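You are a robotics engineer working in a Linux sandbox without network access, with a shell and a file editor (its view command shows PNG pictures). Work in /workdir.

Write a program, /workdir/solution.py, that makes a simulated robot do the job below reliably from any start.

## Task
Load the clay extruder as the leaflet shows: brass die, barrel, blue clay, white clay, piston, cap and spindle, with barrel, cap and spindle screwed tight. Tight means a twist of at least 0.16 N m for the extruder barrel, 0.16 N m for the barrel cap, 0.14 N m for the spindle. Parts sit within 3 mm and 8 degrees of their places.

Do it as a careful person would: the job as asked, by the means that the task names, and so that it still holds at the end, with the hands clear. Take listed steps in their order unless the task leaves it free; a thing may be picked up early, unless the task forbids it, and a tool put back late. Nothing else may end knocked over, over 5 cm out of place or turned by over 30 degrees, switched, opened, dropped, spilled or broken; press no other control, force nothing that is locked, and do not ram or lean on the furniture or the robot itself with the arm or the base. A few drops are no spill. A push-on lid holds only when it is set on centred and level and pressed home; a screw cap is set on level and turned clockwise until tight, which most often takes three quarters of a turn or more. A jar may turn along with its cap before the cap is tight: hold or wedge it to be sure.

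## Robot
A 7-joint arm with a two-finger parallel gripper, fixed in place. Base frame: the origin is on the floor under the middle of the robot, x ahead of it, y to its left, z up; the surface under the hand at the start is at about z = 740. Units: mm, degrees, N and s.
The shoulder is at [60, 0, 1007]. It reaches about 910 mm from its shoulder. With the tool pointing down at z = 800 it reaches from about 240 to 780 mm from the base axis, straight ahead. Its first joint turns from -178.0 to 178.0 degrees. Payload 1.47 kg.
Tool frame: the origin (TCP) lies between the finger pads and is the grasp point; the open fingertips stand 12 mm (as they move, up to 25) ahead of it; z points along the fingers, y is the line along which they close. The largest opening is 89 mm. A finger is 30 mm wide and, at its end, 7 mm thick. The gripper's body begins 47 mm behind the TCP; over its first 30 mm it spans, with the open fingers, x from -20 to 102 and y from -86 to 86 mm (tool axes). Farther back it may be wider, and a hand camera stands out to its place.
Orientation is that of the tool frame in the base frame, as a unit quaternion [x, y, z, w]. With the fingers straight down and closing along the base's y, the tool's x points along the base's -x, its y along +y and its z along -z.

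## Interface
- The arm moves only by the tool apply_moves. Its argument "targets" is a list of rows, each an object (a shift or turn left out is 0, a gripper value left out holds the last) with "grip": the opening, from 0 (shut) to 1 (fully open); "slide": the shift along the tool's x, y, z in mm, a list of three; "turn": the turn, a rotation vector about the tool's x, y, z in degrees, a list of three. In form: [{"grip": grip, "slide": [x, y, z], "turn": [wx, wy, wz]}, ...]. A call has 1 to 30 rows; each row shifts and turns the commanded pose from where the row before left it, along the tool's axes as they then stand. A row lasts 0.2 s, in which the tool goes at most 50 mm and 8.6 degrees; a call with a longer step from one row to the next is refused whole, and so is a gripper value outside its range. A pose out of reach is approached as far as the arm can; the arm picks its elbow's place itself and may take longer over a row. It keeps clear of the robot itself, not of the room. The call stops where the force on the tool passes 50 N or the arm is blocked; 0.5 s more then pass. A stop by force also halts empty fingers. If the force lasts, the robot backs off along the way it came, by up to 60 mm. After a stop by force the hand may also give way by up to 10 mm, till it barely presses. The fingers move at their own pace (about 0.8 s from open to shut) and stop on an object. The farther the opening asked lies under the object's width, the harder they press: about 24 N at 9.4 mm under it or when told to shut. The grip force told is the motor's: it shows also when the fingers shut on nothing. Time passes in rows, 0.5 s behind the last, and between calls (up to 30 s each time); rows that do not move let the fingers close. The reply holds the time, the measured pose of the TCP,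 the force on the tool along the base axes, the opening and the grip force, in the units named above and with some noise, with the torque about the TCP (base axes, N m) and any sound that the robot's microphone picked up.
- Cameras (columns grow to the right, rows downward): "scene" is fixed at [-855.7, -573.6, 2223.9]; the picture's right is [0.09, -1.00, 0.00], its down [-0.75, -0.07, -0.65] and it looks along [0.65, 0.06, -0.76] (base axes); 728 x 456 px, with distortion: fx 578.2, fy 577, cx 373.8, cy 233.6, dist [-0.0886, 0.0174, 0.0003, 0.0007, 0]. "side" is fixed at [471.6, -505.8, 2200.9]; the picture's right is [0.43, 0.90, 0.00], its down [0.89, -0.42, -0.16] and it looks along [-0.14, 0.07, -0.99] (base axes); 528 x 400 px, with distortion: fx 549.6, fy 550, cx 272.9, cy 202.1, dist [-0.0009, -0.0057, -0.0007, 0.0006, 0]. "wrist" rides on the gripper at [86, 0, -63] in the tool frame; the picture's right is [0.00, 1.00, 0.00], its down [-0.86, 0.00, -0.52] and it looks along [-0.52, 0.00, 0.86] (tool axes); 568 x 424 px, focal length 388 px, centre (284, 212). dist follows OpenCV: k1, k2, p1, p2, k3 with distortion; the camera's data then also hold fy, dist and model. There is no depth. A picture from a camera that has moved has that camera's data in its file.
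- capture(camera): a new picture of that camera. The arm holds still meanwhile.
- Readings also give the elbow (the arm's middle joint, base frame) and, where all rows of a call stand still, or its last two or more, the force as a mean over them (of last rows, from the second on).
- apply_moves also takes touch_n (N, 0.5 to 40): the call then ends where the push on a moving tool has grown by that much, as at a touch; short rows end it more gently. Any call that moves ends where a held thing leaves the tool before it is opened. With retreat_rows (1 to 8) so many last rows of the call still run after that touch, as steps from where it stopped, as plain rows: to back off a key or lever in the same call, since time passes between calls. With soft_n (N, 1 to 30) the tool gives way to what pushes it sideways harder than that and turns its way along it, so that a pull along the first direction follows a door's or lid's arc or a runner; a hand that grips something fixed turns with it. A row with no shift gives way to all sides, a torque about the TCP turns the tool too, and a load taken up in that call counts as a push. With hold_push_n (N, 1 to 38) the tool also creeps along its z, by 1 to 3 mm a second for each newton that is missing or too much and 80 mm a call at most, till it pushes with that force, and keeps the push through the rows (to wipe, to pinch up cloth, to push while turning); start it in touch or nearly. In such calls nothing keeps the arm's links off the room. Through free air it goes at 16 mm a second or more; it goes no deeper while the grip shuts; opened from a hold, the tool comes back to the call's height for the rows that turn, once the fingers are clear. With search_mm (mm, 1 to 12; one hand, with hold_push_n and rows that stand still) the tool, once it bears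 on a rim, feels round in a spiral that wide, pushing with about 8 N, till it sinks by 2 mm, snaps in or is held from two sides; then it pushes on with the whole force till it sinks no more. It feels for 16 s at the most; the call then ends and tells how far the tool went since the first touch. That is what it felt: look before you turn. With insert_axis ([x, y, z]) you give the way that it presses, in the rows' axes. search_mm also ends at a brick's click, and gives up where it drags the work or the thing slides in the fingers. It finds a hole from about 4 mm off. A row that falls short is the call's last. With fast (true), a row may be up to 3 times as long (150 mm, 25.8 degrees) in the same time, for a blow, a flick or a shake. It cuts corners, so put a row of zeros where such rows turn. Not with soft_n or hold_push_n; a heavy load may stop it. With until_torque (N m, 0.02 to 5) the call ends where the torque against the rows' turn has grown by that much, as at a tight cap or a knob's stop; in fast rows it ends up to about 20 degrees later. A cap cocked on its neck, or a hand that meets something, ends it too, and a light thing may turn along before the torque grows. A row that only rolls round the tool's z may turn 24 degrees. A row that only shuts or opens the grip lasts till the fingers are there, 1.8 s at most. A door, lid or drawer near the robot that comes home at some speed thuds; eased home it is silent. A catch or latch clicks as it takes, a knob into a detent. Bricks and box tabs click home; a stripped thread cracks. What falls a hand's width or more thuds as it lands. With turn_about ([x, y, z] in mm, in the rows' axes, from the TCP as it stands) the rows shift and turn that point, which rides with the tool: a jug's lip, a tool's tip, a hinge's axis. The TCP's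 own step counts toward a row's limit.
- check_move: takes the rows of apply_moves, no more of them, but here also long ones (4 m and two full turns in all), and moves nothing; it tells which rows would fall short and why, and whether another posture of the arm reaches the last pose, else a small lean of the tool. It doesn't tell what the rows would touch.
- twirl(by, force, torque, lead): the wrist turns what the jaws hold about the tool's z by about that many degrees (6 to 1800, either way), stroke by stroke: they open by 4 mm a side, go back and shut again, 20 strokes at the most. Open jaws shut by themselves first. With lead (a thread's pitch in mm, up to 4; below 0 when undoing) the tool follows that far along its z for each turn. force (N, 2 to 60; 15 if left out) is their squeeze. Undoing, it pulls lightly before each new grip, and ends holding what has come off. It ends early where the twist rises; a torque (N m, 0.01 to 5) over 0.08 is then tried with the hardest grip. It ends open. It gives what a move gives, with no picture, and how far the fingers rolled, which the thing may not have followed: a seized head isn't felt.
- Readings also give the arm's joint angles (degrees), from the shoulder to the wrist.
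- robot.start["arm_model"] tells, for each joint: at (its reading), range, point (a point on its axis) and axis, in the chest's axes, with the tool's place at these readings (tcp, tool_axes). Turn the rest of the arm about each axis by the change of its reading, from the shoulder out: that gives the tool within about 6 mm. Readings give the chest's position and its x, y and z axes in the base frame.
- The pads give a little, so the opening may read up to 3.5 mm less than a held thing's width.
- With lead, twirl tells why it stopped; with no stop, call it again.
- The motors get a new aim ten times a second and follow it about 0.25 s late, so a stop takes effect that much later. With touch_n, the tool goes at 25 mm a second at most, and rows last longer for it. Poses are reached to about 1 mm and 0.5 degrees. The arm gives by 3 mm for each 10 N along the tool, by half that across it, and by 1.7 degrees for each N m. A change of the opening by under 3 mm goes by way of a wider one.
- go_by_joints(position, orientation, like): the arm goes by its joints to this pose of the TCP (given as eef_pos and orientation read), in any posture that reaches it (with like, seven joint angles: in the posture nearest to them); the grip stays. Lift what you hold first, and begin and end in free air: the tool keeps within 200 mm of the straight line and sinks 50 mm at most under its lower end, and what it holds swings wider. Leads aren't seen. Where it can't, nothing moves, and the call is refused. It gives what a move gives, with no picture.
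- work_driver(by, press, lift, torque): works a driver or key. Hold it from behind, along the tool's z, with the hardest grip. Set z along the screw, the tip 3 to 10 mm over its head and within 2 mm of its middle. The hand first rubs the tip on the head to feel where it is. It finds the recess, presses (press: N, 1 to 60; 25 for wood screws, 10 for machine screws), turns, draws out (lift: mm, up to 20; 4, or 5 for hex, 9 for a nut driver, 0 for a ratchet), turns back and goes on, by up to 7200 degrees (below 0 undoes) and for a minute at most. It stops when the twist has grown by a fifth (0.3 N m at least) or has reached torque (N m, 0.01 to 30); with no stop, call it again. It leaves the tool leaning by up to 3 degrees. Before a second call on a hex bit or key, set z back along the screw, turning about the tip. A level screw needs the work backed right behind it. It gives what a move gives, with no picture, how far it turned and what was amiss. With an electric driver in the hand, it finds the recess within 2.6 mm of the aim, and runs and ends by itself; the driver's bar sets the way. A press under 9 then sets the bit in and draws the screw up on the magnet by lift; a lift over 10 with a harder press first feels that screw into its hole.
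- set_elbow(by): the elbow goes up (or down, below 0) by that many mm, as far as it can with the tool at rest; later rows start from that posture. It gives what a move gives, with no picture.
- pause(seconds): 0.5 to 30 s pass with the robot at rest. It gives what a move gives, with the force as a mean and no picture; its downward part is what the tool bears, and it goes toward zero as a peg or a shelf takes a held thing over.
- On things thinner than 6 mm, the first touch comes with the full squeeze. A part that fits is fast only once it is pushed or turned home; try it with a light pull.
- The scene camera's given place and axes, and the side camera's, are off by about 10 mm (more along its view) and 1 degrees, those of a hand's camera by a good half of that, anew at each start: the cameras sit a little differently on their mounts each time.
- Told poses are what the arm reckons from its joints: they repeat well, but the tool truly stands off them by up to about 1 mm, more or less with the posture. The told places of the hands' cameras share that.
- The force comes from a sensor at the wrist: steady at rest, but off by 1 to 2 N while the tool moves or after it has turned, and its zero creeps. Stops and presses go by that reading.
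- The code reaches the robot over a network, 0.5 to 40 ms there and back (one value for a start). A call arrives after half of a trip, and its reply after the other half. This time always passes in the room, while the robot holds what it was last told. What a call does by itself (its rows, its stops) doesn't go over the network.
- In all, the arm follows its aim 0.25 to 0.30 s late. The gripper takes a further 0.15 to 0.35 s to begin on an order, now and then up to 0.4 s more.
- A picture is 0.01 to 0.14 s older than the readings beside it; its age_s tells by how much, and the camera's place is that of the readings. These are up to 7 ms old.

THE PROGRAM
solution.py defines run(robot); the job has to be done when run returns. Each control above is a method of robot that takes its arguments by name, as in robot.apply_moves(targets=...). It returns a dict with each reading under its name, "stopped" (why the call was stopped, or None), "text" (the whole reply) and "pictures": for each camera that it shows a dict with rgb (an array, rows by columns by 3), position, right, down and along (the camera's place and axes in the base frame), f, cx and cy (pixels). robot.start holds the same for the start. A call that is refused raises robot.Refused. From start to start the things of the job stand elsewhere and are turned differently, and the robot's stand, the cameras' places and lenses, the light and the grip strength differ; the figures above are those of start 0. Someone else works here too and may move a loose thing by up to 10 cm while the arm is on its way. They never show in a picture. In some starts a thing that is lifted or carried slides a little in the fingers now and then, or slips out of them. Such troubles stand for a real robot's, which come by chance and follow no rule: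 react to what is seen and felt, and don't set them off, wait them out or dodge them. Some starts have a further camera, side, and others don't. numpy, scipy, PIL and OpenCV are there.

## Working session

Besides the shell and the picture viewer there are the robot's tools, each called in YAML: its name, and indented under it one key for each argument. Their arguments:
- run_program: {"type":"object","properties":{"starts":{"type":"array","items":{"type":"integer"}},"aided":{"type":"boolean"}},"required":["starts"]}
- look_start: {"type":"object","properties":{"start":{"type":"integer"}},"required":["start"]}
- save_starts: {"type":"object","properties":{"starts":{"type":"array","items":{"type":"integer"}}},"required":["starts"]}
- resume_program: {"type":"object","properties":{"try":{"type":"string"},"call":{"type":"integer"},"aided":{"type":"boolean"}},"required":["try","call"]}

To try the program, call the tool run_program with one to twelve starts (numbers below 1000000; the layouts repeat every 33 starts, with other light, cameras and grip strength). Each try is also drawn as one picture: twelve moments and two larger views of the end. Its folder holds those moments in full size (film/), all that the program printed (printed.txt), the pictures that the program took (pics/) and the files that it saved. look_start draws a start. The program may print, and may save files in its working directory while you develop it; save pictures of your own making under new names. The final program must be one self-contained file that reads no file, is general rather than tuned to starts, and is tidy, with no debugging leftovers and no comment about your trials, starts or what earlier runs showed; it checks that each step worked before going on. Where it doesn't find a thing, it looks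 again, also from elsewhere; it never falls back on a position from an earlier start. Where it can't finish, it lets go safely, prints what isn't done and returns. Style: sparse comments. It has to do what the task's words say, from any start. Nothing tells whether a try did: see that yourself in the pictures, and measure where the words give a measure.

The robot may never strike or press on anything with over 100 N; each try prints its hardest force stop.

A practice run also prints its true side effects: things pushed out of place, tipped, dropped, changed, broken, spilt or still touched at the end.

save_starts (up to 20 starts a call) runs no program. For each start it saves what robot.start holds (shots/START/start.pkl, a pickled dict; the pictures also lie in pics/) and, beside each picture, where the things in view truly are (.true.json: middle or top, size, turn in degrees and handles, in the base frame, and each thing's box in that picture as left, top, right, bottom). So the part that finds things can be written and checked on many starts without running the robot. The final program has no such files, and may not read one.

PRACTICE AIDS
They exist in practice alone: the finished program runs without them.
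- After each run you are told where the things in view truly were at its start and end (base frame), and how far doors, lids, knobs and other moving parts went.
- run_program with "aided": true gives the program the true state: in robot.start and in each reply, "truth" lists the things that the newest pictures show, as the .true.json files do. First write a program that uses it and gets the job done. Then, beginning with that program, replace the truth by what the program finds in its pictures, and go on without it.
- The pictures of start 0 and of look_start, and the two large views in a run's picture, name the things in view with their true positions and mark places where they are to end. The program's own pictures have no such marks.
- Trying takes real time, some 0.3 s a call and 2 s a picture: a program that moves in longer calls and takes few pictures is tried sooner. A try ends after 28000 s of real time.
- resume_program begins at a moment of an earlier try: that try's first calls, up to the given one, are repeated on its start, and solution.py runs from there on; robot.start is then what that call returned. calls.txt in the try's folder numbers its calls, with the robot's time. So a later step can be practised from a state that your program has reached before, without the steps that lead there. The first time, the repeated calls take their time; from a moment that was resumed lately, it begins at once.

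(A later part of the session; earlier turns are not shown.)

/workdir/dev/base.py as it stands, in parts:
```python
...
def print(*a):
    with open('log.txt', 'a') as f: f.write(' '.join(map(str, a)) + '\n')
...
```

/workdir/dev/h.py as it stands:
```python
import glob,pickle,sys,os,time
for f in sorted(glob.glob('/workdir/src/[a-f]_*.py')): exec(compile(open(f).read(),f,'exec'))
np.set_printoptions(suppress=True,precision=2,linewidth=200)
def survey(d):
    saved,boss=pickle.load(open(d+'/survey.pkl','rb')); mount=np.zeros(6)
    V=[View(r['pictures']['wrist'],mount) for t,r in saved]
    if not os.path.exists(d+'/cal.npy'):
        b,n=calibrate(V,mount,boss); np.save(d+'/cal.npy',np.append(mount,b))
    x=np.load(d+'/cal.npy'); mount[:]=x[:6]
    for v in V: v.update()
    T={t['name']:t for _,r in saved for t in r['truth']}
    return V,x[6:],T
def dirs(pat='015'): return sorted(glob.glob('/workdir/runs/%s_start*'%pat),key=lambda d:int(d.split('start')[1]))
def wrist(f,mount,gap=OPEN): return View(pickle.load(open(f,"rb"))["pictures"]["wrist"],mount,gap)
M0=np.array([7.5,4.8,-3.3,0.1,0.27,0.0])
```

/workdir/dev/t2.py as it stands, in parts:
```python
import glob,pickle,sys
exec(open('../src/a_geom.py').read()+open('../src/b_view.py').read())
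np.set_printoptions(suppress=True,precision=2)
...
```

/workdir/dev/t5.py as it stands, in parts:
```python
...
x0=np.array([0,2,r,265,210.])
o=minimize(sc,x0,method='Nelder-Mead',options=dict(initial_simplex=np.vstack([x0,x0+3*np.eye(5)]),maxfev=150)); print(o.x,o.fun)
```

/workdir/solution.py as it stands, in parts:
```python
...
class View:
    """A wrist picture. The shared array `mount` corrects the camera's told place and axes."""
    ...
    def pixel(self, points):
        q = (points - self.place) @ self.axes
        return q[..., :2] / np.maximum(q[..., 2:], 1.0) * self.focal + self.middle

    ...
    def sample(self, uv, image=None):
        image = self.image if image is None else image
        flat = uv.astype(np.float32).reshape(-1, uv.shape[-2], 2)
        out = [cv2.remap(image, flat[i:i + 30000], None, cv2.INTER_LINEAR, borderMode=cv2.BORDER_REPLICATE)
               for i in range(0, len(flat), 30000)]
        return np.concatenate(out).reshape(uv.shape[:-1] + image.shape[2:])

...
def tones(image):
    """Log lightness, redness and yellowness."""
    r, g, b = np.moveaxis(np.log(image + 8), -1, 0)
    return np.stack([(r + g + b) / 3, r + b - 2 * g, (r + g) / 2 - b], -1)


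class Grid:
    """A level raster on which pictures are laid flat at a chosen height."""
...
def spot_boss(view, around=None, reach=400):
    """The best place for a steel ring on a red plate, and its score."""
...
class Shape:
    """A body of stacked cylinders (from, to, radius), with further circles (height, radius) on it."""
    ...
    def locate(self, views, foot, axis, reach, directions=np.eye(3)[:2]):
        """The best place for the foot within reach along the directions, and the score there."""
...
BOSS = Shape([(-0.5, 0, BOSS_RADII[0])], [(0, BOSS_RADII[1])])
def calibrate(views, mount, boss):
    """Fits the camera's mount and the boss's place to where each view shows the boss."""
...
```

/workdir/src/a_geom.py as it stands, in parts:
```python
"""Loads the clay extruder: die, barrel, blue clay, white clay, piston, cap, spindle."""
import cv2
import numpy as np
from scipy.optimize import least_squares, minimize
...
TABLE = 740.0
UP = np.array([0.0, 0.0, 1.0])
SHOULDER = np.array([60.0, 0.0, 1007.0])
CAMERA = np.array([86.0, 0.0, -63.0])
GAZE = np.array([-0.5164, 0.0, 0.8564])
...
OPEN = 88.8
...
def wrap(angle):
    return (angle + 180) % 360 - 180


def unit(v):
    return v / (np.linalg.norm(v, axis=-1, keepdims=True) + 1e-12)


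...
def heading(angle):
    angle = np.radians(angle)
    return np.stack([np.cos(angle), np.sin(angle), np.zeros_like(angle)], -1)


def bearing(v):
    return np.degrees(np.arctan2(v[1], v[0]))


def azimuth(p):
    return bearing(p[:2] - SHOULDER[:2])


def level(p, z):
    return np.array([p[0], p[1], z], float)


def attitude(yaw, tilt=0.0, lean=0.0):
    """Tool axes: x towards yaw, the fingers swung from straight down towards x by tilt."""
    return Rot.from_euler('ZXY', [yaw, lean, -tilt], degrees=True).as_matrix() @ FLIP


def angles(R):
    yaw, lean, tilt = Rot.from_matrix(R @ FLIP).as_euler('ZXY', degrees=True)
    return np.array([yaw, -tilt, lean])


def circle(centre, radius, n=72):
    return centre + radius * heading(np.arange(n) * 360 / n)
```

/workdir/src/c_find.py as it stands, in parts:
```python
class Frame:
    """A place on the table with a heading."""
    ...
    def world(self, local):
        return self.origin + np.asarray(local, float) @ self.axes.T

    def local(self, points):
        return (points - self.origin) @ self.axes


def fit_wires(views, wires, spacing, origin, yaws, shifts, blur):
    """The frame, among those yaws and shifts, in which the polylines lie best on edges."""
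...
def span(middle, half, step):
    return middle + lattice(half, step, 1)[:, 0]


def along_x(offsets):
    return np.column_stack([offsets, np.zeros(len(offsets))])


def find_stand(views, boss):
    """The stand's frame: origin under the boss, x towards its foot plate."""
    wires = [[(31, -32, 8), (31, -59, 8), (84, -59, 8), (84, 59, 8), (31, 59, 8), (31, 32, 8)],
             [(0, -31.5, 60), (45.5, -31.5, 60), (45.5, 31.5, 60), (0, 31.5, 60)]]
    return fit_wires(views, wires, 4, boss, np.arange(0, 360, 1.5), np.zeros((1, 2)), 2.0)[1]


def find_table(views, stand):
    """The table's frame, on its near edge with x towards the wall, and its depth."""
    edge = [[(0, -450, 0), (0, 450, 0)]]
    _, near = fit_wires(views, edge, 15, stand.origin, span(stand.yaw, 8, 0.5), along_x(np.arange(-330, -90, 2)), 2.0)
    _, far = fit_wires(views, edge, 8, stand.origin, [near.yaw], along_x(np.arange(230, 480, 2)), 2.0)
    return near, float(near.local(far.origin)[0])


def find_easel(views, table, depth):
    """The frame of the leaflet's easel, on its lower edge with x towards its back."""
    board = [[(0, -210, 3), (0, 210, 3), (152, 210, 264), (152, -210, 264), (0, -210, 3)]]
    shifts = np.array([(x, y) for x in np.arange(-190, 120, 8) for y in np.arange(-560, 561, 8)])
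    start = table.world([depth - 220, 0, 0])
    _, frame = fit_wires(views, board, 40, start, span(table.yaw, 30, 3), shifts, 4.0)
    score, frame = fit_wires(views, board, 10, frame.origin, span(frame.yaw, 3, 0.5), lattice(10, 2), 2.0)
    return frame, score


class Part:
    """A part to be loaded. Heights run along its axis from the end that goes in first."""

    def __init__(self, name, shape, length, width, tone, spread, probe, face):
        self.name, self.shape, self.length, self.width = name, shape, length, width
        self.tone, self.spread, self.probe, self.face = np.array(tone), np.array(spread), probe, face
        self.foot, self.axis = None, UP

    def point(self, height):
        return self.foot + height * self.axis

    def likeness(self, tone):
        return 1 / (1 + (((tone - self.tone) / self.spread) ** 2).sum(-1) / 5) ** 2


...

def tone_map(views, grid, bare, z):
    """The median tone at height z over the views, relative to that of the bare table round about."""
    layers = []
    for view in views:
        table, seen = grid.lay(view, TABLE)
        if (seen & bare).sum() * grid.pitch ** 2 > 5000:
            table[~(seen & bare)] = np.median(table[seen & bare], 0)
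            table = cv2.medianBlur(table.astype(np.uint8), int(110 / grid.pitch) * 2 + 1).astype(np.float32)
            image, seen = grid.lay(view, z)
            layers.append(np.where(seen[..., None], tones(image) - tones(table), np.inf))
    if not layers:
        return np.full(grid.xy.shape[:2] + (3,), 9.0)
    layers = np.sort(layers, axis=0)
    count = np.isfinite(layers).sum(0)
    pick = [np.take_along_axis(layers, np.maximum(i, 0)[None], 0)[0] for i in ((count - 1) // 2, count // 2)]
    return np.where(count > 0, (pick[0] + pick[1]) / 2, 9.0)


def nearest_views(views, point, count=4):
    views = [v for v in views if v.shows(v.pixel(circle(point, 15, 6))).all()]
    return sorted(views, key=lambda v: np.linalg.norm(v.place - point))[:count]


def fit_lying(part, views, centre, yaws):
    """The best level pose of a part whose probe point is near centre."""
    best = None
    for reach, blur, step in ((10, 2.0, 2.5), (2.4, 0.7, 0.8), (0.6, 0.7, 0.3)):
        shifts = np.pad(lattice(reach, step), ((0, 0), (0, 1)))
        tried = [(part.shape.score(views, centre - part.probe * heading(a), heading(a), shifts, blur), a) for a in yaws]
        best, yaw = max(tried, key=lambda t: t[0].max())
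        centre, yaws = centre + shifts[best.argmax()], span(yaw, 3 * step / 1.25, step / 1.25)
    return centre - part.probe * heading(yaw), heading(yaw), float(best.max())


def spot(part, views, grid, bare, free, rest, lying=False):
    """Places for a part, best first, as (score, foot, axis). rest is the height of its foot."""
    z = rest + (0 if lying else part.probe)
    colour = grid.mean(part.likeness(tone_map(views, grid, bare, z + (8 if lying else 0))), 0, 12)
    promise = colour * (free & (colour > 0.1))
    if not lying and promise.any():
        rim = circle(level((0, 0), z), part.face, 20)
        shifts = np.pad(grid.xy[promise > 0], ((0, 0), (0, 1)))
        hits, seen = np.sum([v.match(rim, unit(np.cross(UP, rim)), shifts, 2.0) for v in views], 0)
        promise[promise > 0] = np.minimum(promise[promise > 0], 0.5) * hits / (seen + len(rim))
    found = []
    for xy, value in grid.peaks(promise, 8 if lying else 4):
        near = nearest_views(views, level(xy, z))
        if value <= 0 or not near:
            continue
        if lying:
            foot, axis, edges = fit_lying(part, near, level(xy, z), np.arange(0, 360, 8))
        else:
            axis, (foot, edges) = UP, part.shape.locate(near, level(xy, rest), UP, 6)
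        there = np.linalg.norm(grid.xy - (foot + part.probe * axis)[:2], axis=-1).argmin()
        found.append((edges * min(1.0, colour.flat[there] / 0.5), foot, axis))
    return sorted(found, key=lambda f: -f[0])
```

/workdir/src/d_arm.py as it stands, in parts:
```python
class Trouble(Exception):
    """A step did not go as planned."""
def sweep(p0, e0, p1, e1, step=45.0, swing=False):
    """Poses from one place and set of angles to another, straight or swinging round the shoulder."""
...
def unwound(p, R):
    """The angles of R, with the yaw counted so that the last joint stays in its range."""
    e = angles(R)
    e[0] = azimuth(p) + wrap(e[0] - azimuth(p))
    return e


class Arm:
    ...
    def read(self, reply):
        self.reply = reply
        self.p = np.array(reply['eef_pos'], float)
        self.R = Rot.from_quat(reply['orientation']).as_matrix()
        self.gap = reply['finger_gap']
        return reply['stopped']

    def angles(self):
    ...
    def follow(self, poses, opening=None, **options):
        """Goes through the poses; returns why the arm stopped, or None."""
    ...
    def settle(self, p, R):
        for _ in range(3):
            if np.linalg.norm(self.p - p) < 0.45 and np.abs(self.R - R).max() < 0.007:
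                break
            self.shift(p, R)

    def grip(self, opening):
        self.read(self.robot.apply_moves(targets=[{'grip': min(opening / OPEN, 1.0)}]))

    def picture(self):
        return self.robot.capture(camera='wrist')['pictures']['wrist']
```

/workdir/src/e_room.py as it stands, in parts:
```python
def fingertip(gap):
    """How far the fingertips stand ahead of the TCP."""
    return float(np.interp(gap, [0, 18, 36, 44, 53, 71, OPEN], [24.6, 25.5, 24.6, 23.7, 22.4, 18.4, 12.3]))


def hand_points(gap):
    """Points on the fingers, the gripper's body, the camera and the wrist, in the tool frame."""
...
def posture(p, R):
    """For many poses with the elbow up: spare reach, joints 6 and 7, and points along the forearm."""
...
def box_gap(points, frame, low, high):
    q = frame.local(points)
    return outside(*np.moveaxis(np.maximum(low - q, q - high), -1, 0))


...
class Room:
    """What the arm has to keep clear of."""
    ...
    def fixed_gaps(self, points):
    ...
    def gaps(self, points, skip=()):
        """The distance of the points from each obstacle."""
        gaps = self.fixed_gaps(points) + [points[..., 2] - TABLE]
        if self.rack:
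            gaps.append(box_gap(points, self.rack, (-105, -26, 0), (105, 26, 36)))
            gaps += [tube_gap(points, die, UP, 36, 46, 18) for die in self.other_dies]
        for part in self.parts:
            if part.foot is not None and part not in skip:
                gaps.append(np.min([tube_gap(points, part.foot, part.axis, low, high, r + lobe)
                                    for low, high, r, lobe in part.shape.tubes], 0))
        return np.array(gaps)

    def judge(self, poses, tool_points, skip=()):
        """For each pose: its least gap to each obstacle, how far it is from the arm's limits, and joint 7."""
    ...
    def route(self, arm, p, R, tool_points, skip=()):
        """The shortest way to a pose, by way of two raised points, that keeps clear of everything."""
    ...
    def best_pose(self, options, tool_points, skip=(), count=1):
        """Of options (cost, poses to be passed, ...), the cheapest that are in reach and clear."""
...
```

```bash
cd /workdir/src; python3 - <<'E'
s=open('c_find.py').read()
i=s.index("class Part:"); j=s.index("def tone_map")
s=s[:i]+'''@dataclass(eq=False)
class Part:
    """A part to be loaded. Heights on it run along its axis from its foot, the end that goes in first."""
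    name: str
    shape: Shape
    width: float       # between the fingers
    hold: float        # the fingers reach down to this height on it
    face: tuple        # height and radius of the disc that shows its colour
    tone: tuple        # that colour, relative to the table's
    spread: tuple
    mouth: float       # height over the table of the rim that it enters
    seat: float        # height over the table of its foot when loaded
    pitch: float = 0
    torque: float = 0
    foot: np.ndarray = None
    axis: np.ndarray = None

    def point(self, height):
        return self.foot + height * self.axis

    def likeness(self, tone):
        return 1 / (1 + (((tone - self.tone) / self.spread) ** 2).sum(-1) / 5) ** 2


def make_parts():
    """The parts in the leaflet's order."""
    slug = Shape([(0, 27, 15.5)])
    return [
        Part('brass die', Shape([(0, 14, 9), (14, 23.6, 17.9)]), 36, 15.7, (23.6, 17.9),
             (-0.1, -0.55, 0.75), (0.5, 0.25, 0.3), 74, 60),
        Part('barrel', Shape([(0, 26, 25), (26, 104.6, 20.4)], [(104.6, 17.4)]), 41, 68, (104.6, 17.4),
             (-0.7, 0.06, -0.12), (0.45, 0.12, 0.18), 74, 60, 3, 0.25),
        Part('blue clay', slug, 31, 10, (27, 15.5), (-0.3, 0.12, -0.66), (0.45, 0.15, 0.18), 165, 84),
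        Part('white clay', slug, 31, 10, (27, 15.5), (0.28, 0.05, -0.15), (0.22, 0.1, 0.1), 165, 111),
        Part('piston', Shape([(0, 22, 16)]), 32, 8, (22, 16), (0, -0.53, 0.75), (0.4, 0.22, 0.25), 165, 138),
        Part('cap', Shape([(0, 21.3, 26), (21.3, 29.6, 11.2)], [(30, 6.3)]), 52, 4, (21.3, 26),
             (-0.75, 0.07, -0.3), (0.4, 0.12, 0.2), 165, 151, 3, 0.25),
        Part('spindle', Shape([(0, 68, 4.7), (68, 88, 22.8, 2.7)], [(20.5, 5), (24, 5)], 60), 51, 68, (78, 22.8),
             (-0.5, 0.8, 0.3), (0.5, 0.28, 0.22), 181, 160, 4, 0.22),
    ]


'''+s[j:]
s=s.replace("part.probe","part.face[0]").replace("part.face, 20)","part.face[1], 20)").replace("whose probe point is","whose face is")
s=s.replace('''    return frame, score

''','''    return frame if score > 0.2 else None


def find_rack(views, die):
    """The frame of the rack in one of whose four holes the die sits."""
    top = [[(-105, -26, 36), (105, -26, 36), (105, 26, 36), (-105, 26, 36), (-105, -26, 36)]]
    return fit_wires(views, top, 5, die, np.arange(0, 180, 1.5), along_x([-75, -25, 25, 75]), 2.0)[1]

''')
open('c_find.py','w').write(s)
s=open('a_geom.py').read().replace("import cv2\n","from dataclasses import dataclass\n\nimport cv2\n"); open('a_geom.py','w').write(s)
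s=open('d_arm.py').read()
s=s.replace("        self.gap = reply['finger_gap']\n","        self.gap = reply['finger_gap']\n        dbg_reply(self, reply)  #D\n")
s=s.replace("        return self.robot.capture(camera='wrist')['pictures']['wrist']","        reply = self.robot.capture(camera='wrist')\n        dbg_picture(self, reply)  #D\n        return reply['pictures']['wrist']")
open('d_arm.py','w').write(s)
E
cat > f_job.py <<'E'

class Hold:
    """How a part sits in the fingers: its foot in the tool frame, and the tilt of the tool that sets it upright."""

    def __init__(self, part, tilt, height, point):
        self.part, self.tilt, self.height, self.point = part, tilt, height, np.array(point, float)
        self.axis = np.array([np.sin(np.radians(tilt)), 0, -np.cos(np.radians(tilt))])
        self.foot = self.point - height * self.axis

    @classmethod
    def planned(cls, part, tilt, lean=0):
        if part.name == 'spindle':
            return cls(part, tilt, part.face[0], (0, 0, 15 if lean else 10))
        x = -np.clip(tilt / 3, -10, 10)
        return cls(part, tilt, part.hold + (15 - abs(x)) * abs(np.sin(np.radians(tilt))), (x, 0, fingertip(part.width)))

    def points(self):
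        across = np.array([np.cross([0, 1, 0], self.axis), [0, 1, 0]])
        rings = [self.foot + h * self.axis + circle(0, r + lobe, 8)[:, :2] @ across for h, r, lobe in self.part.shape.rings]
        return np.vstack(rings + [hand_points(self.part.width)])


class Job:
    def __init__(self, robot):
        self.robot, self.arm = robot, Arm(robot)
        self.mount = np.zeros(6)
        self.parts = make_parts()
        self.die, self.spindle = self.parts[0], self.parts[-1]
        self.loaded, self.hold, self.room, self.boss = [], None, None, None

    # Moving

    def must(self, stopped):
        if stopped:
            raise Trouble(stopped)

    def soar(self, p, R):
        """A move high over everything on the table."""
        self.must(self.arm.follow(sweep(self.arm.p, self.arm.angles(), p, unwound(p, R), swing=True)))

    def travel(self, p, R, opening=None):
        arm = self.arm
        points = self.hold.points() if self.hold else hand_points(max(arm.gap, opening or 0))
        self.must(arm.follow(self.room.route(arm, p, R, points, [self.hold.part] if self.hold else []), opening))

    def over(self, height):
        return level(self.boss, TABLE + height)

    # Looking

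    def look(self):
        return View(self.arm.picture(), self.mount, np.inf if self.hold else self.arm.gap)

    def look_down(self, direction, radius, height, tilt=31):
        R = attitude(direction, tilt)
        p = level(SHOULDER + radius * heading(direction), TABLE + height) - R @ CAMERA
        self.travel(p, R, OPEN) if self.room else self.soar(p, R)
        return self.look()

    def look_at(self, point, distance, tilts, yaw=None):
        """A picture with the point in its middle, from the best pose that is clear."""
        yaw = azimuth(point) if yaw is None else yaw
        options = []
        for i, tilt in enumerate(tilts):
            for turn in range(-165, 166, 15):
                R = attitude(yaw + turn, tilt)
                options.append((i + abs(turn) / 40, [(point - R @ (CAMERA + distance * GAZE), R)]))
        best = self.room.best_pose(options, hand_points(OPEN))
        if not best:
            raise Trouble('no place to look from')
        self.travel(*best[0][1][0], OPEN)
        return self.look()

    def survey(self):
        direction, radius = azimuth(self.boss), np.linalg.norm((self.boss - SHOULDER)[:2])
        step = np.degrees(185 / radius)
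        return ([self.look_down(direction + k * step, np.clip(radius - 20, 470, 600), 470) for k in (2, 1, 0, -1, -2)]
                + [self.look_down(direction + k * step, np.clip(radius + 70, 560, 660), 490, 47)
                   for k in (-2.1, -1.3, -0.4, 0.4, 1.3, 2.1)])

    def find_boss(self):
        self.must(self.arm.shift(level(self.arm.p, max(self.arm.p[2], TABLE + 360)), opening=OPEN))
        start = azimuth(self.arm.p)
        for radius in (540, 620, 460):
            for turn in (0, -30, 30, 60, -60, -90, 90):
                view = self.look_down(np.clip(start + turn, -160, 160), radius, 490)
                self.boss, score = spot_boss(view)
                if score > 0.6:
                    return view
        raise Trouble('the stand is not to be seen')

    def prepare(self):
        """Finds the stand, calibrates the camera on its boss, and maps the table."""
        views = [self.find_boss()]
        direction = azimuth(self.boss)
        for turn, tilt, aside in ((-140, 10, 40), (-70, 31, -50), (70, 31, 50), (140, 10, -40)):
            R = attitude(direction + turn, tilt)
            p, gaze = self.boss + aside * R[:, 1] - R @ CAMERA, R @ GAZE
            self.soar(p + gaze * (TABLE + 325 - p[2]) / gaze[2], R)
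            views.append(self.look())
        self.boss, sights = calibrate(views, self.mount, self.boss)
        if sights < 3:
            raise Trouble('the camera could not be calibrated')
        stand = find_stand(views, self.boss)
        views += self.survey()
        table, depth = find_table(views[5:], stand)
        self.room = Room(stand, table, depth, self.parts)
        self.room.easel = find_easel(views[5:], table, depth)
        self.find_all(views)
        dbg_room(self)  #D
        views = views[:5] + [self.look_at(self.boss, 165, [0], direction + turn) for turn in (120, -120, 0)]
        self.boss, _ = calibrate(views, self.mount, self.boss)
        log('calibrated', self.mount, self.boss, [(BOSS.locate([v], self.boss, UP, 3)[0] - self.boss)[:2] for v in views])  #D

    def rests(self, part):
        """The ways in which a part is looked for: the height of its foot, and whether it lies."""
        if part is self.spindle:
            return [(TABLE + 23, True)]
        return [(TABLE + 22, False), (TABLE, False)] if part is self.die else [(TABLE, False)]

    def find(self, part, views, around=None, reach=130):
        """Sets where the part is, if the views show it on the table."""
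        room = self.room
        grid = (Grid(room.table.world([room.depth / 2 - 20, 0, 0]), (room.depth / 2 + 20, 620), 3.5, room.table.yaw)
                if around is None else Grid(around, reach, 2.0))
        low = np.dstack([grid.xy, np.full(grid.xy.shape[:2], TABLE + 25)])
        skip = [part] + [p for p in self.parts if p in self.loaded]
        gaps = np.delete(room.gaps(low, skip), room.table_index(), 0)
        free = gaps.min(0) > 5 if part is not self.die else np.min(room.fixed_gaps(low), 0) > 5
        bare = (gaps.min(0) > 10) & (room.table.local(low)[..., 0] > 0)
        found = [f for rest, lying in self.rests(part) for f in spot(part, views, grid, bare, free, rest, lying)]
        found.sort(key=lambda f: -f[0])
        log('find', part.name, [(round(s, 2), f.round(1)) for s, f, a in found[:3]])  #D
        if not found or found[0][0] < 0.18:
            return False
        _, part.foot, part.axis = found[0]
        near = nearest_views(views, part.point(part.face[0]))
        if part is self.spindle and box_gap(level(part.point(78), TABLE + 4), room.stand, (31, -59, 0), (84, 59, 8)) < 0:
            part.foot, part.axis, _ = fit_lying(part, near, part.point(78) + 8 * UP, span(bearing(part.axis), 8, 4))
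        if part is self.die and part.foot[2] > TABLE + 10 and (room.rack is None or abs(room.rack.local(part.foot)[1]) > 4
                                                              or abs(room.rack.local(part.foot)[0] % 50 - 25) > 4):
            room.rack = find_rack(near, part.foot)
            holes = room.rack.world(np.pad(along_x([-75, -25, 25, 75]), ((0, 0), (0, 1))))
            room.other_dies = [hole for hole in holes if np.linalg.norm((hole - part.foot)[:2]) > 25]
        dbg_part(part)  #D
        return True

    def find_all(self, views):
        loose = [self.parts[i] for i in (0, 2, 4, 3, 5, 1, 6) if self.parts[i] not in self.loaded]
        for part in loose:
            part.foot = None
        for part in loose:
            self.find(part, views)

    def search(self, part, near):
        """Looks for a part round a place, then all over the table."""
        part.foot = None
        if near is not None:
            near = level(near, TABLE + 30)
            views = [self.look_at(near, 380, [31, 45, 15], azimuth(near) + turn) for turn in (-45, 45)]
            if self.find(part, views, near, 200):
                return
        self.find_all(self.survey())
        if part.foot is None:
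            raise Trouble('it is not to be seen')

    # Picking up

    def plan_insert(self, hold):
        """The cost and the best attitude for putting a held part in, or None."""
        options = []
        for turn in range(-170, 171, 10):
            R = attitude(azimuth(self.boss) + turn, hold.tilt)
            p = self.over(hold.part.mouth + 12) - R @ hold.foot
            options.append((abs(turn) / 200, [(p, R), (p + 25 * UP, R), (p - 60 * R[:, 2], R)]))
        best = self.room.best_pose(options, hand_points(hold.part.width + 16), [hold.part])
        return (best[0][0], best[0][1][0][1]) if best else None

    def plan_pick(self, part):
        """The best grasp: its attitude, the hold that it gives and the opening to come with."""
        lying = abs(part.axis[2]) < 0.5
        tilts = (-45, -60, -75, -90, -105, 45, 60, 75, 90, 105) if lying else (0, 8, -8, 16, -16, 24, -24, 32, -32, 40)
        options = []
        for tilt in tilts:
            insert = self.plan_insert(Hold.planned(part, tilt))
            if insert is None:
                continue
            if lying:
                yaw = bearing(part.axis) + (180 if tilt < 0 else 0)
                poses = [(attitude(yaw, 90 - abs(tilt) if tilt < 0 else tilt - 90, lean), lean) for lean in (0, 12, -12, 22, -22)]
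            else:
                poses = [(attitude(azimuth(part.foot) + turn, tilt), 0) for turn in range(-170, 171, 10)]
            for R, lean in poses:
                hold = Hold.planned(part, tilt, lean)
                p = part.foot - R @ hold.foot
                cost = insert[0] + (abs(abs(tilt) - 45) / 30 if lying else abs(tilt) / 10) + abs(lean) / 10
                cost += abs(wrap(angles(R)[0] - azimuth(p))) / 300
                options.append((cost, [(p - back * R[:, 2], R) for back in (0, 15, 35, 70)] + [(p + 30 * UP, R)], hold))
        best = []
        for play, cost in ((16, 0), (8, 1.2)):
            for c, poses, hold in self.room.best_pose(options, hand_points(part.width + play), [part]) if options else []:
                best.append((c + cost, poses[0][1], hold, part.width + play))
        if not best:
            raise Trouble('there is no room to grasp it')
        log('plan', part.name, [(round(c, 1), angles(R).round(), h.tilt, o) for c, R, h, o in best])  #D
        return min(best, key=lambda b: b[0])[1:]

    def pick(self, part):
        arm = self.arm
        for _ in range(4):
            if part.foot is None:
                self.search(part, None)
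            R, hold, opening = self.plan_pick(part)
            expected, axis = part.foot, part.axis
            self.travel(part.foot - R @ hold.foot - 70 * R[:, 2], R, opening)
            if not self.find(part, [self.look()], part.point(part.face[0])):
                self.search(part, expected)
            elif np.linalg.norm(part.foot - expected) < 7 and part.axis @ axis > 0.99:
                break
        else:
            raise Trouble('it does not stay where it was seen')
        if abs(axis[2]) < 0.5:
            R = attitude(*(angles(R) + [wrap(bearing(part.axis) - bearing(axis)), 0, 0]))
        p = part.foot - R @ hold.foot
        touched = arm.shift(p - 22 * R[:, 2], R, touch_n=6)
        if not touched:
            arm.settle(p - 22 * R[:, 2], R)
            touched = arm.shift(p, R, step=4, touch_n=6)
        if not touched and np.linalg.norm(arm.p - p) > 0.8:
            arm.shift(p, R, touch_n=6)
        if np.linalg.norm(arm.p - p) > 5:
            raise Trouble('the fingers met something')
        arm.grip(0)
        self.hold = hold
        self.check_grip()
        self.must(arm.shift(arm.p + 30 * UP, step=10))
        self.check_grip()
        dbg_hold(self)  #D

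    def holds(self):
        return self.hold is not None and -7 < self.arm.gap - self.hold.part.width < 3

    def check_grip(self):
        if not self.holds():
            raise Trouble('it is not in the fingers')

    # Putting in

    def see_hold(self):
        """Measures in a picture how the part sits in the fingers now."""
        view, p, R, old = self.look(), self.arm.p, self.arm.R, self.hold
        part = old.part
        ray = unit(old.foot + part.face[0] * old.axis - CAMERA)
        directions = np.array([4 * ray, np.cross([0, 1, 0], ray), [0, 1, 0]])

        def fit(turn, steps, blur):
            hold = Hold(part, old.tilt + turn, old.height, old.point)
            shifts = steps @ directions
            score = part.shape.score([view], p + R @ hold.foot, R @ hold.axis, shifts @ R.T, blur)
            return score - 0.002 * np.linalg.norm(shifts, axis=1) - 0.001 * abs(turn)

        steps = np.array([(a, b, 0) for a in np.arange(-4, 4.1, 0.67) for b in np.arange(-16, 16.1, 0.6)])
        scores = {turn: fit(turn, steps, 2.0) for turn in np.arange(-32, 33, 4.0)}
        turn = max(scores, key=lambda t: scores[t].max())
        x = np.append(turn, steps[scores[turn].argmax()])
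        for blur in (2.0, 0.7):
            best = minimize(lambda x: -fit(x[0], x[None, 1:], blur)[0], x, method='Nelder-Mead', options={
                'initial_simplex': np.vstack([x, x + np.diag([2, 0.4, 0.4, 0.4])]), 'xatol': 0.03, 'fatol': 1e-4})
            x = best.x
        shift = x[1:] @ directions
        log('see_hold', part.name, 'turn %.1f' % x[0], shift, 'score %.2f' % -best.fun)  #D
        self.hold = Hold(part, old.tilt + x[0], old.height, old.point + shift * [1, 0, 1])
        dbg_hold(self)  #D

    def foot_height(self):
        return (self.arm.p + self.arm.R @ self.hold.foot)[2] - TABLE

    def insert(self, part):
        arm = self.arm
        plan = self.plan_insert(self.hold)
        if plan is None:
            raise Trouble('there is no room to put it in')
        R = plan[1]
        self.travel(self.over(part.mouth + 28) - R @ self.hold.foot, R)
        self.check_grip()
        self.see_hold()
        R = attitude(angles(R)[0], self.hold.tilt)
        above = self.over(part.mouth + (14 if part.name == 'barrel' else 5)) - R @ self.hold.foot
        self.must(arm.shift(above + 8 * UP, R, step=10))
        arm.settle(above + 8 * UP, R)
        dbg_hold(self)  #D
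        arm.shift(above - (above + R @ self.hold.foot - self.over(part.mouth - 22))[2] * UP, R, step=2, touch_n=4)
        log('touch', part.name, 'depth %.1f' % (part.mouth - self.foot_height()))  #D
        dbg_hold(self)  #D
        enough = 2.5 if part.pitch else 5
        if part.mouth - self.foot_height() < enough:
            arm.read(self.robot.apply_moves(targets=[{}] * 5, hold_push_n=7, search_mm=4,
                                            insert_axis=(-arm.R[2]).tolist()))
            log('searched', part.name, 'depth %.1f' % (part.mouth - self.foot_height()))  #D
            dbg_hold(self)  #D
            if part.mouth - self.foot_height() < enough:
                raise Trouble('it does not go in')
        self.check_grip()
        part.foot, part.axis = self.over(self.foot_height()), UP

    def release(self):
        arm = self.arm
        arm.grip(min(max(arm.gap, self.hold.part.width if self.hold else 0) + 16, OPEN))
        self.hold = None
        self.must(arm.shift(arm.p - 60 * arm.R[:, 2], step=15))

    def screw(self, part):
        arm = self.arm
        if self.hold and (abs(self.hold.tilt) > 3 or abs(self.hold.foot[0]) > 2.5):
            self.release()
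        if self.hold is None:
            hold = Hold(part, 0, part.hold, (0, 0, fingertip(part.width) - (10 if part is self.spindle else 0)))
            R = self.plan_insert(hold)[1]
            p = part.foot - R @ hold.foot
            self.travel(p + 50 * UP, R, part.width + 18)
            arm.settle(p + 50 * UP, R)
            self.must(arm.shift(p, R, touch_n=5))
            arm.settle(p, R)
        self.hold = None
        for _ in range(4):
            stopped = arm.read(self.robot.twirl(by=1800, torque=part.torque, lead=part.pitch))
            log(arm.reply['text'])  #D
            if stopped:
                break
        self.release()
        if 'twist' not in (stopped or ''):
            raise Trouble('it does not get tight')

    def height_in_place(self, part):
        """How high the part's foot is on the extruder's axis, by a picture, or None if it is not there."""
        top = self.over(max(part.mouth, part.seat + part.face[0]))
        sunk = part.seat + part.face[0] < part.mouth - 10
        view = self.look_at(top, 175, [31] if sunk else [0, 15])
        heights = np.arange(part.seat - 6, part.mouth + 14, 0.25)
        scores = np.array([part.shape.score([view], self.over(h), UP)[0] for h in heights])
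        height = heights[scores.argmax()]
        face = circle(self.over((part.seat if sunk else height) + part.face[0]), 0.65 * part.face[1], 24)
        table = self.over(0) + circle(0, 130, 60)
        tone = np.median(tones(view.sample(view.pixel(face))), 0) - np.median(tones(view.sample(view.pixel(table))), 0)
        log('in place', part.name, 'seat %+.1f' % (height - part.seat), 'score %.2f' % scores.max(), tone, part.shape.locate([view], self.over(part.seat), UP, 3)[0] - self.boss)  #D
        return part.seat

    def load(self, part):
        self.pick(part)
        self.insert(part)
        self.screw(part) if part.pitch else self.release()
        part.foot = self.over(part.seat)
        self.height_in_place(part)
        self.loaded.append(part)
        dbg_part(part)  #D


def run(robot):
    job = Job(robot)
    job.prepare()
    for part in job.parts:
        job.load(part)
E
python3 - <<'E'
s=open('e_room.py').read()
s=s.replace("gaps = self.fixed_gaps(points) + [points[..., 2] - TABLE]","gaps = [points[..., 2] - TABLE] + self.fixed_gaps(points)").replace('"""The distance of the points from each obstacle."""','"""The distance of the points from each obstacle, the table first."""')
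open('e_room.py','w').write(s)
s=open('f_job.py').read()
s=s.replace("        skip = [part] + [p for p in self.parts if p in self.loaded]\n        gaps = np.delete(room.gaps(low, skip), room.table_index(), 0)\n","        gaps = room.gaps(low, [part])[1:]\n")
open('f_job.py','w').write(s)
E
cat > ../dev/dbg.py <<'E'

import pickle, time
np.set_printoptions(suppress=True, precision=1, linewidth=250)
DBG = {'truth': {}, 'n': 0, 'pics': [], 'calls': 0}
TNAME = {'barrel': 'extruder barrel', 'blue clay': 'blue clay slug', 'white clay': 'white clay slug', 'cap': 'barrel cap'}
LEN = {'brass die': 24, 'barrel': 105, 'blue clay': 27, 'white clay': 27, 'piston': 22, 'cap': 30, 'spindle': 88}
def log(*a):
    with open('log.txt', 'a') as f: f.write(' '.join(map(str, a)).replace('array', '').replace('np.float64', '') + '\n')
def dbg_reply(arm, rep):
    DBG['calls'] += 1
    extra = [k for k in rep if 'short' in k or 'reach' in k or 'sound' in k or 'heard' in k or 'went' in k]
    log('   . #%d t%.0f' % (DBG['calls'] - 1, rep['clock']), arm.p, angles(arm.R), 'F', np.array(rep['ft_force']), 'gap', arm.gap, 'j', np.round(rep['joint angles']).astype(int), ('STOP ' + rep['stopped'][:110]) if rep['stopped'] else '', {k: rep[k] for k in extra} or '', 'OUTOFREACH' if 'out of reach' in rep['text'] else '')
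    for t in rep.get('truth', []): DBG['truth'][t['name']] = t
def dbg_picture(arm, rep):
    DBG['calls'] += 1
    for t in rep.get('truth', []): DBG['truth'][t['name']] = t
    DBG['n'] += 1
    log('   . #%d picture %d' % (DBG['calls'] - 1, DBG['n']))
    pic = dict(rep['pictures']['wrist']); pic['rgb'] = cv2.imencode('.png', pic['rgb'])[1]
    with open('pics.pkl', 'ab') as f: pickle.dump(dict(n=DBG['n'], pic=pic, truth=rep.get('truth'), p=arm.p, R=arm.R, gap=arm.gap, mount=DBG['job'].mount.copy(), boss=DBG['job'].boss, hold=DBG['job'].hold and (DBG['job'].hold.part.name, DBG['job'].hold.tilt, DBG['job'].hold.height, DBG['job'].hold.point)), f)
def dbg_truth(part):
    return DBG['truth'].get(TNAME.get(part.name, part.name))
def dbg_part(part):
    t = dbg_truth(part)
    if t: log('  TRUE', part.name, t['centre'], 'tilt', t['tilt'], 'yaw', t['yaw'], 'err', part.point(LEN[part.name] / 2) - t['centre'], '%.1f' % wrap(bearing(part.axis) + 90 - t['yaw']) if abs(part.axis[2]) < .5 else '')
def dbg_hold(job):
    if not DBG['truth']: return
    rep = job.robot.capture(camera='wrist'); DBG['calls'] += 1
    for t in rep.get('truth', []): DBG['truth'][t['name']] = t
    h = job.hold; t = dbg_truth(h.part); c = job.arm.p + job.arm.R @ (h.foot + h.axis * LEN[h.part.name] / 2)
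    log('  HOLD', h.part.name, t['centre'], 'tilt', t['tilt'], 'mine %.1f' % np.degrees(np.arccos(np.clip((job.arm.R @ h.axis)[2], -1, 1))), 'err(tool)', job.arm.R.T @ (c - t['centre']), 'off axis', (np.array(t['centre']) - job.boss)[:2])
def dbg_room(job):
    r = job.room; L = DBG['truth'].get('leaflet')
    log('room', r.stand.yaw, r.table.yaw, r.table.local(job.boss), r.depth, 'easel', r.easel and (r.table.local(r.easel.origin), r.easel.yaw), (r.easel.world([96.5, 0, 0]) - L['centre'])[:2] if L and r.easel else '', 'rack', r.rack and (r.rack.origin, r.rack.yaw), DBG['truth'].get('die rack', {}).get('centre'))
_init = Job.__init__
def _new(self, robot):
    DBG['job'] = self; _init(self, robot)
Job.__init__ = _new
E
cat > ../dev/mk.sh <<'E'
#!/bin/bash
cd /workdir
if [ "$1" = final ]; then cat src/[a-z]_*.py | grep -v '#D$' > solution.py; else cat src/[a-z]_*.py dev/dbg.py > solution.py; fi
python3 -m py_compile solution.py && wc -l solution.py
E
chmod +x ../dev/mk.sh; ../dev/mk.sh
cat > ../dev/t11.py <<'E'
from h import *
def log(*a): print(*a)
def dbg_part(p): pass
def dbg_reply(*a): pass
import h; h.log=log; h.dbg_part=dbg_part; h.dbg_reply=dbg_reply
NAMES=['brass die','extruder barrel','blue clay slug','white clay slug','piston','barrel cap','spindle']
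class Fake: pass
import json
for k in map(int,sys.argv[1:]):
    d='/workdir/runs/015_start%d'%k
    V,b,T=survey(d); r=Fake(); r.start=pickle.load(open('/workdir/shots/%d/start.pkl'%k,'rb')); job=Job(r); job.boss=b
    st=find_stand(V[:5],b); job.room=Room(st,Frame(st.world([-200,0,0]),st.yaw),564,job.parts); L=T['leaflet']; job.room.easel=Frame(np.array(L['centre'])-96.5*heading(L['yaw']+90),L['yaw']+90)
    R_=T['die rack']; job.room.rack=Frame(R_['centre'],R_['yaw']); job.room.other_dies=[level(T[n]['centre'],740) for n in('steel die','black die')]
    for p,n,l in zip(job.parts,NAMES,(24,105,27,27,22,30,88)):
        p.axis=-heading(T[n]['yaw']+90) if n=='spindle' else UP; p.foot=np.array(T[n]['centre'])-l/2*p.axis
        if n!='spindle': p.foot[2]=762 if n=='brass die' else 740
    print('---',k)
    for p in job.parts:
        t0=time.time()
        try:
            R,hold,o=job.plan_pick(p); g=p.foot-R@hold.foot
            job.arm.p=job.over(260); job.arm.R=attitude(azimuth(b)); job.arm.reply={'joint angles':[0]*7}
            n1=len(job.room.route(job.arm,g-70*R[:,2],R,hand_points(o)))
            job.arm.p=g+30*UP; job.arm.R=R; job.arm.reply={'joint angles':[0]*6+[posture(g[None],R[None])[2][0]]}
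            S=job.plan_insert(hold)[1]; w=job.room.route(job.arm,job.over(p.mouth+28)-S@hold.foot,S,hold.points(),[p])
            if p.name=='spindle' or max(q[2] for q,_ in w)>1020: print('    rows',n1,len(w),'top',round(max(q[2] for q,_ in w)),'insert',angles(S)-[azimuth(b),0,0],'%.1fs'%(time.time()-t0))
        except Trouble as e: print('   TROUBLE',p.name,e)
        p.foot,p.axis=job.over(p.seat),UP
E
cd ../dev; python3 t11.py 0 1 5 14 21 23 32 2>&1 | sed 's/array//g; s/np.float64//g'
```

```text
1060 solution.py
--- 0
plan brass die [((2.3), ([51., -0.,  0.]), 0, 52), ((3.8), ([51., -0.,  0.]), 0, 44)]
plan barrel [((0.5), ([-44.,  -0.,   0.]), 0, 57), ((1.7), ([-44.,  -0.,   0.]), 0, 49)]
plan blue clay [((0.8), ([-121.,   -0.,    0.]), 0, 47), ((2.1), ([-121.,   -0.,    0.]), 0, 39)]
plan white clay [((3.4), ([-134.,   -8.,    0.]), -8, 47), ((4.9), ([-134.,   -8.,    0.]), -8, 39)]
plan piston [((0.8), ([-23.,  -0.,   0.]), 0, 48), ((2.1), ([-23.,  -0.,   0.]), 0, 40)]
plan cap [((2.2), ([62., -0.,  0.]), 0, 68), ((3.7), ([62., -0.,  0.]), 0, 60)]
plan spindle [((1.9), ([ 48., -30.,   0.]), 60, 67), ((3.4), ([ 48., -30.,   0.]), 60, 59)]
    rows 19 35 top 1032 insert [-50.  60.   0.] 1.1s
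--- 1
plan brass die [((2.2), ([146.,  -0.,   0.]), 0, 52), ((3.8), ([146.,  -0.,   0.]), 0, 44)]
plan barrel [((0.1), ([46., -0.,  0.]), 0, 57), ((1.3), ([46., -0.,  0.]), 0, 49)]
plan blue clay [((1.0), ([53., -0.,  0.]), 0, 47), ((2.3), ([53., -0.,  0.]), 0, 39)]
plan white clay [((0.9), ([-30.,  -0.,   0.]), 0, 47), ((2.2), ([-30.,  -0.,   0.]), 0, 39)]
plan piston [((1.3), ([22., -0.,  0.]), 0, 48), ((2.6), ([22., -0.,  0.]), 0, 40)]
plan cap [((1.2), ([51., -0.,  0.]), 0, 68), ((2.7), ([51., -0.,  0.]), 0, 60)]
   TROUBLE spindle there is no room to grasp it
--- 5
plan brass die [((2.1), ([154.,  -0.,   0.]), 0, 52), ((3.7), ([154.,  -0.,   0.]), 0, 44)]
plan barrel [((0.2), ([60., -0.,  0.]), 0, 57), ((1.4), ([60., -0.,  0.]), 0, 49)]
plan blue clay [((0.6), ([21., -0.,  0.]), 0, 47), ((1.9), ([21., -0.,  0.]), 0, 39)]
plan white clay [((1.5), ([151.,  -0.,   0.]), 0, 47), ((2.8), ([151.,  -0.,   0.]), 0, 39)]
plan piston [((1.1), ([124.,  -0.,   0.]), 0, 48), ((2.4), ([124.,  -0.,   0.]), 0, 40)]
plan cap [((1.6), ([ 9., -0.,  0.]), 0, 68), ((3.1), ([ 9., -0.,  0.]), 0, 60)]
plan spindle [((2.2), ([12., 45.,  0.]), -45, 67), ((3.7), ([12., 45.,  0.]), -45, 59)]
    rows 12 33 top 1034 insert [100. -45.   0.] 1.3s
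--- 14
plan brass die [((2.3), ([129.,  -0.,   0.]), 0, 52), ((3.9), ([129.,  -0.,   0.]), 0, 44)]
plan barrel [((0.4), ([28., -0.,  0.]), 0, 57), ((1.6), ([28., -0.,  0.]), 0, 49)]
plan blue clay [((1.1), ([-19.,  -0.,   0.]), 0, 47), ((2.3), ([-19.,  -0.,   0.]), 0, 39)]
plan white clay [((1.2), ([68., -0.,  0.]), 0, 47), ((2.5), ([68., -0.,  0.]), 0, 39)]
plan piston [((1.1), ([81., -0.,  0.]), 0, 48), ((2.4), ([81., -0.,  0.]), 0, 40)]
plan cap [((1.3), ([60., -0.,  0.]), 0, 68), ((2.8), ([60., -0.,  0.]), 0, 60)]
plan spindle [((5.3), ([48.,  0., 12.]), -90, 67), ((6.6), ([48.,  0., 12.]), -90, 59)]
    rows 9 29 top 1027 insert [-90. -90.  -0.] 1.1s
--- 21
plan brass die [((7.9), ([95., 40.,  0.]), 40, 52), ((9.5), ([95., 40.,  0.]), 40, 44)]
plan barrel [((0.4), ([37., -0.,  0.]), 0, 57), ((1.6), ([37., -0.,  0.]), 0, 49)]
plan blue clay [((1.2), ([21., -0.,  0.]), 0, 47), ((2.4), ([21., -0.,  0.]), 0, 39)]
plan white clay [((1.2), ([64., -0.,  0.]), 0, 47), ((2.5), ([64., -0.,  0.]), 0, 39)]
plan piston [((1.7), ([143.,  -0.,   0.]), 0, 48), ((3.0), ([143.,  -0.,   0.]), 0, 40)]
plan cap [((1.9), ([13.,  8.,  0.]), 8, 68), ((3.4), ([13.,  8.,  0.]), 8, 60)]
plan spindle [((2.0), ([166., -30.,   0.]), 60, 67), ((3.5), ([166., -30.,   0.]), 60, 59)]
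    rows 21 37 top 1032 insert [-50.  60.   0.] 1.1s
--- 23
plan brass die [((2.1), ([110.,  -0.,   0.]), 0, 52), ((3.7), ([110.,  -0.,   0.]), 0, 44)]
plan barrel [((1.3), ([39.,  8.,  0.]), 8, 57), ((2.5), ([39.,  8.,  0.]), 8, 49)]
plan blue clay [((1.2), ([-7., -0.,  0.]), 0, 47), ((2.5), ([-7., -0.,  0.]), 0, 39)]
plan white clay [((1.2), ([45., -0.,  0.]), 0, 47), ((2.5), ([45., -0.,  0.]), 0, 39)]
plan piston [((1.6), ([-18.,  -0.,   0.]), 0, 48), ((2.9), ([-18.,  -0.,   0.]), 0, 40)]
plan cap [((1.1), ([-2., -0.,  0.]), 0, 68), ((2.6), ([-2., -0.,  0.]), 0, 60)]
plan spindle [((6.7), ([42., -0., 12.]), -90, 67), ((7.9), ([42., -0., 12.]), -90, 59)]
    rows 5 29 top 1027 insert [-90. -90.   0.] 1.0s
--- 32
plan brass die [((4.4), ([133.,   8.,   0.]), 8, 52), ((6.0), ([133.,   8.,   0.]), 8, 44)]
plan barrel [((0.2), ([50., -0.,  0.]), 0, 57), ((1.4), ([50., -0.,  0.]), 0, 49)]
plan blue clay [((1.2), ([-87.,  -0.,   0.]), 0, 47), ((2.5), ([-87.,  -0.,   0.]), 0, 39)]
plan white clay [((0.7), ([34., -0.,  0.]), 0, 47), ((2.0), ([34., -0.,  0.]), 0, 39)]
plan piston [((0.8), ([85., -0.,  0.]), 0, 48), ((2.1), ([85., -0.,  0.]), 0, 40)]
plan cap [((1.3), ([32., -0.,  0.]), 0, 68), ((2.8), ([32., -0.,  0.]), 0, 60)]
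plan spindle [((10.4), ([144., -15., -12.]), -105, 67), ((11.7), ([144., -15., -12.]), -105, 59)]
   TROUBLE spindle no clear way for the arm
```

```bash
cd /workdir/dev; cat >> t11.py <<'E'
    if os.environ.get('WHY'):
        p=job.spindle; p.axis=-heading(T['spindle']['yaw']+90); p.foot=np.array(T['spindle']['centre'])-44*p.axis
        for tilt in (-45,-60,-75,-90,-105,45,60,75,90,105):
          for lean in (0,12,-12):
            R=attitude(bearing(p.axis)+(180 if tilt<0 else 0),90-abs(tilt) if tilt<0 else tilt-90,lean); h_=Hold.planned(p,tilt,lean); g=p.foot-R@h_.foot
            gaps,ease,j7=job.room.judge([(g-b_*R[:,2],R) for b_ in (0,15,35,70)]+[(g+30*UP,R)],hand_points(59),[p])
            if abs(tilt)>70 or lean==0: print(tilt,lean,job.plan_insert(h_) is not None,gaps.min(0)[:7].round(),gaps.min(0)[7:].min().round(),ease.round(),j7[0].round())
E
WHY=1 python3 t11.py 1 2>&1 | tail -23
```

```text
   TROUBLE spindle there is no room to grasp it
-45 0 True [  5. -96.  56.  98. 113. 126. -15.] 106.0 [-197. -207. -221. -247. -197.] 177.0
-60 0 True [  6. -28.  54.  83.  96.  98. -24.] 78.0 [-132. -139. -150. -170. -133.] 177.0
-75 0 True [  8.  55.  55.  53.  65.  68. -24.] 56.0 [-62. -67. -73. -86. -64.] 177.0
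-75 12 True [  6.  43.  58.  55.  67.  70. -12.] 57.0 [-63. -68. -74. -87. -65.] -176.0
-75 -12 True [  6.  66.  56.  58.  73.  74. -43.] 55.0 [-68. -73. -80. -93. -70.] 171.0
-90 0 True [ 12. 148.  56.  23.  36.  43. -21.] 35.0 [-24. -24. -24. -24. -24.] 177.0
-90 12 True [  9. 136.  58.  25.  37.  44. -13.] 36.0 [-19. -19. -19. -20. -20.] -174.0
-90 -12 True [  9. 151.  56.  27.  42.  45. -44.] 35.0 [ -8.  -8.  -9. -10.  -9.] 169.0
-105 0 True [  8. 172.  44.   0.  16.  24. -21.] 3.0 [-21. -21. -21. -21. -22.] 176.0
-105 12 True [  6. 171.  38.   0.  16.  25.  -7.] 3.0 [-5. -6. -6. -6. -8.] -168.0
-105 -12 True [  6. 176.  43.   2.  17.  26. -42.] -3.0 [9. 9. 9. 8. 6.] 160.0
45 0 True [ -9. -96.  56.  98. 113. 126. -15.] 112.0 [-197. -207. -221. -247. -197.] -3.0
60 0 True [  6. -28.  54.  98. 113. 126. -24.] 98.0 [-132. -139. -150. -170. -133.] -3.0
75 0 True [  8.  46.  55.  99. 114. 128. -24.] 88.0 [-62. -67. -73. -86. -64.] -3.0
75 12 True [  6.  50.  56. 100. 116. 129. -43.] 97.0 [-68. -73. -80. -93. -70.] -9.0
75 -12 True [  6.  39.  58. 100. 116. 129. -12.] 90.0 [-63. -68. -74. -87. -65.] 4.0
90 0 True [ 12.  90.  56.  94. 106. 112. -21.] 67.0 [7. 7. 5. 2. 6.] -3.0
90 12 True [  9.  92.  56.  96. 111. 115. -44.] 77.0 [ 2.  1. -1. -5.  0.] -11.0
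90 -12 True [  9.  84.  58.  95. 107. 114. -13.] 69.0 [8. 7. 6. 2. 6.] 6.0
105 0 True [  8. 108.  58.  68.  80.  87. -21.] 11.0 [40. 42. 44. 49. 46.] -4.0
105 12 True [  6. 112.  56.  71.  84.  89. -42.] 26.0 [49. 50. 53. 58. 54.] -20.0
105 -12 True [  6. 106.  60.  68.  80.  87.  -7.] 14.0 [43. 44. 47. 52. 48.] 12.0
```

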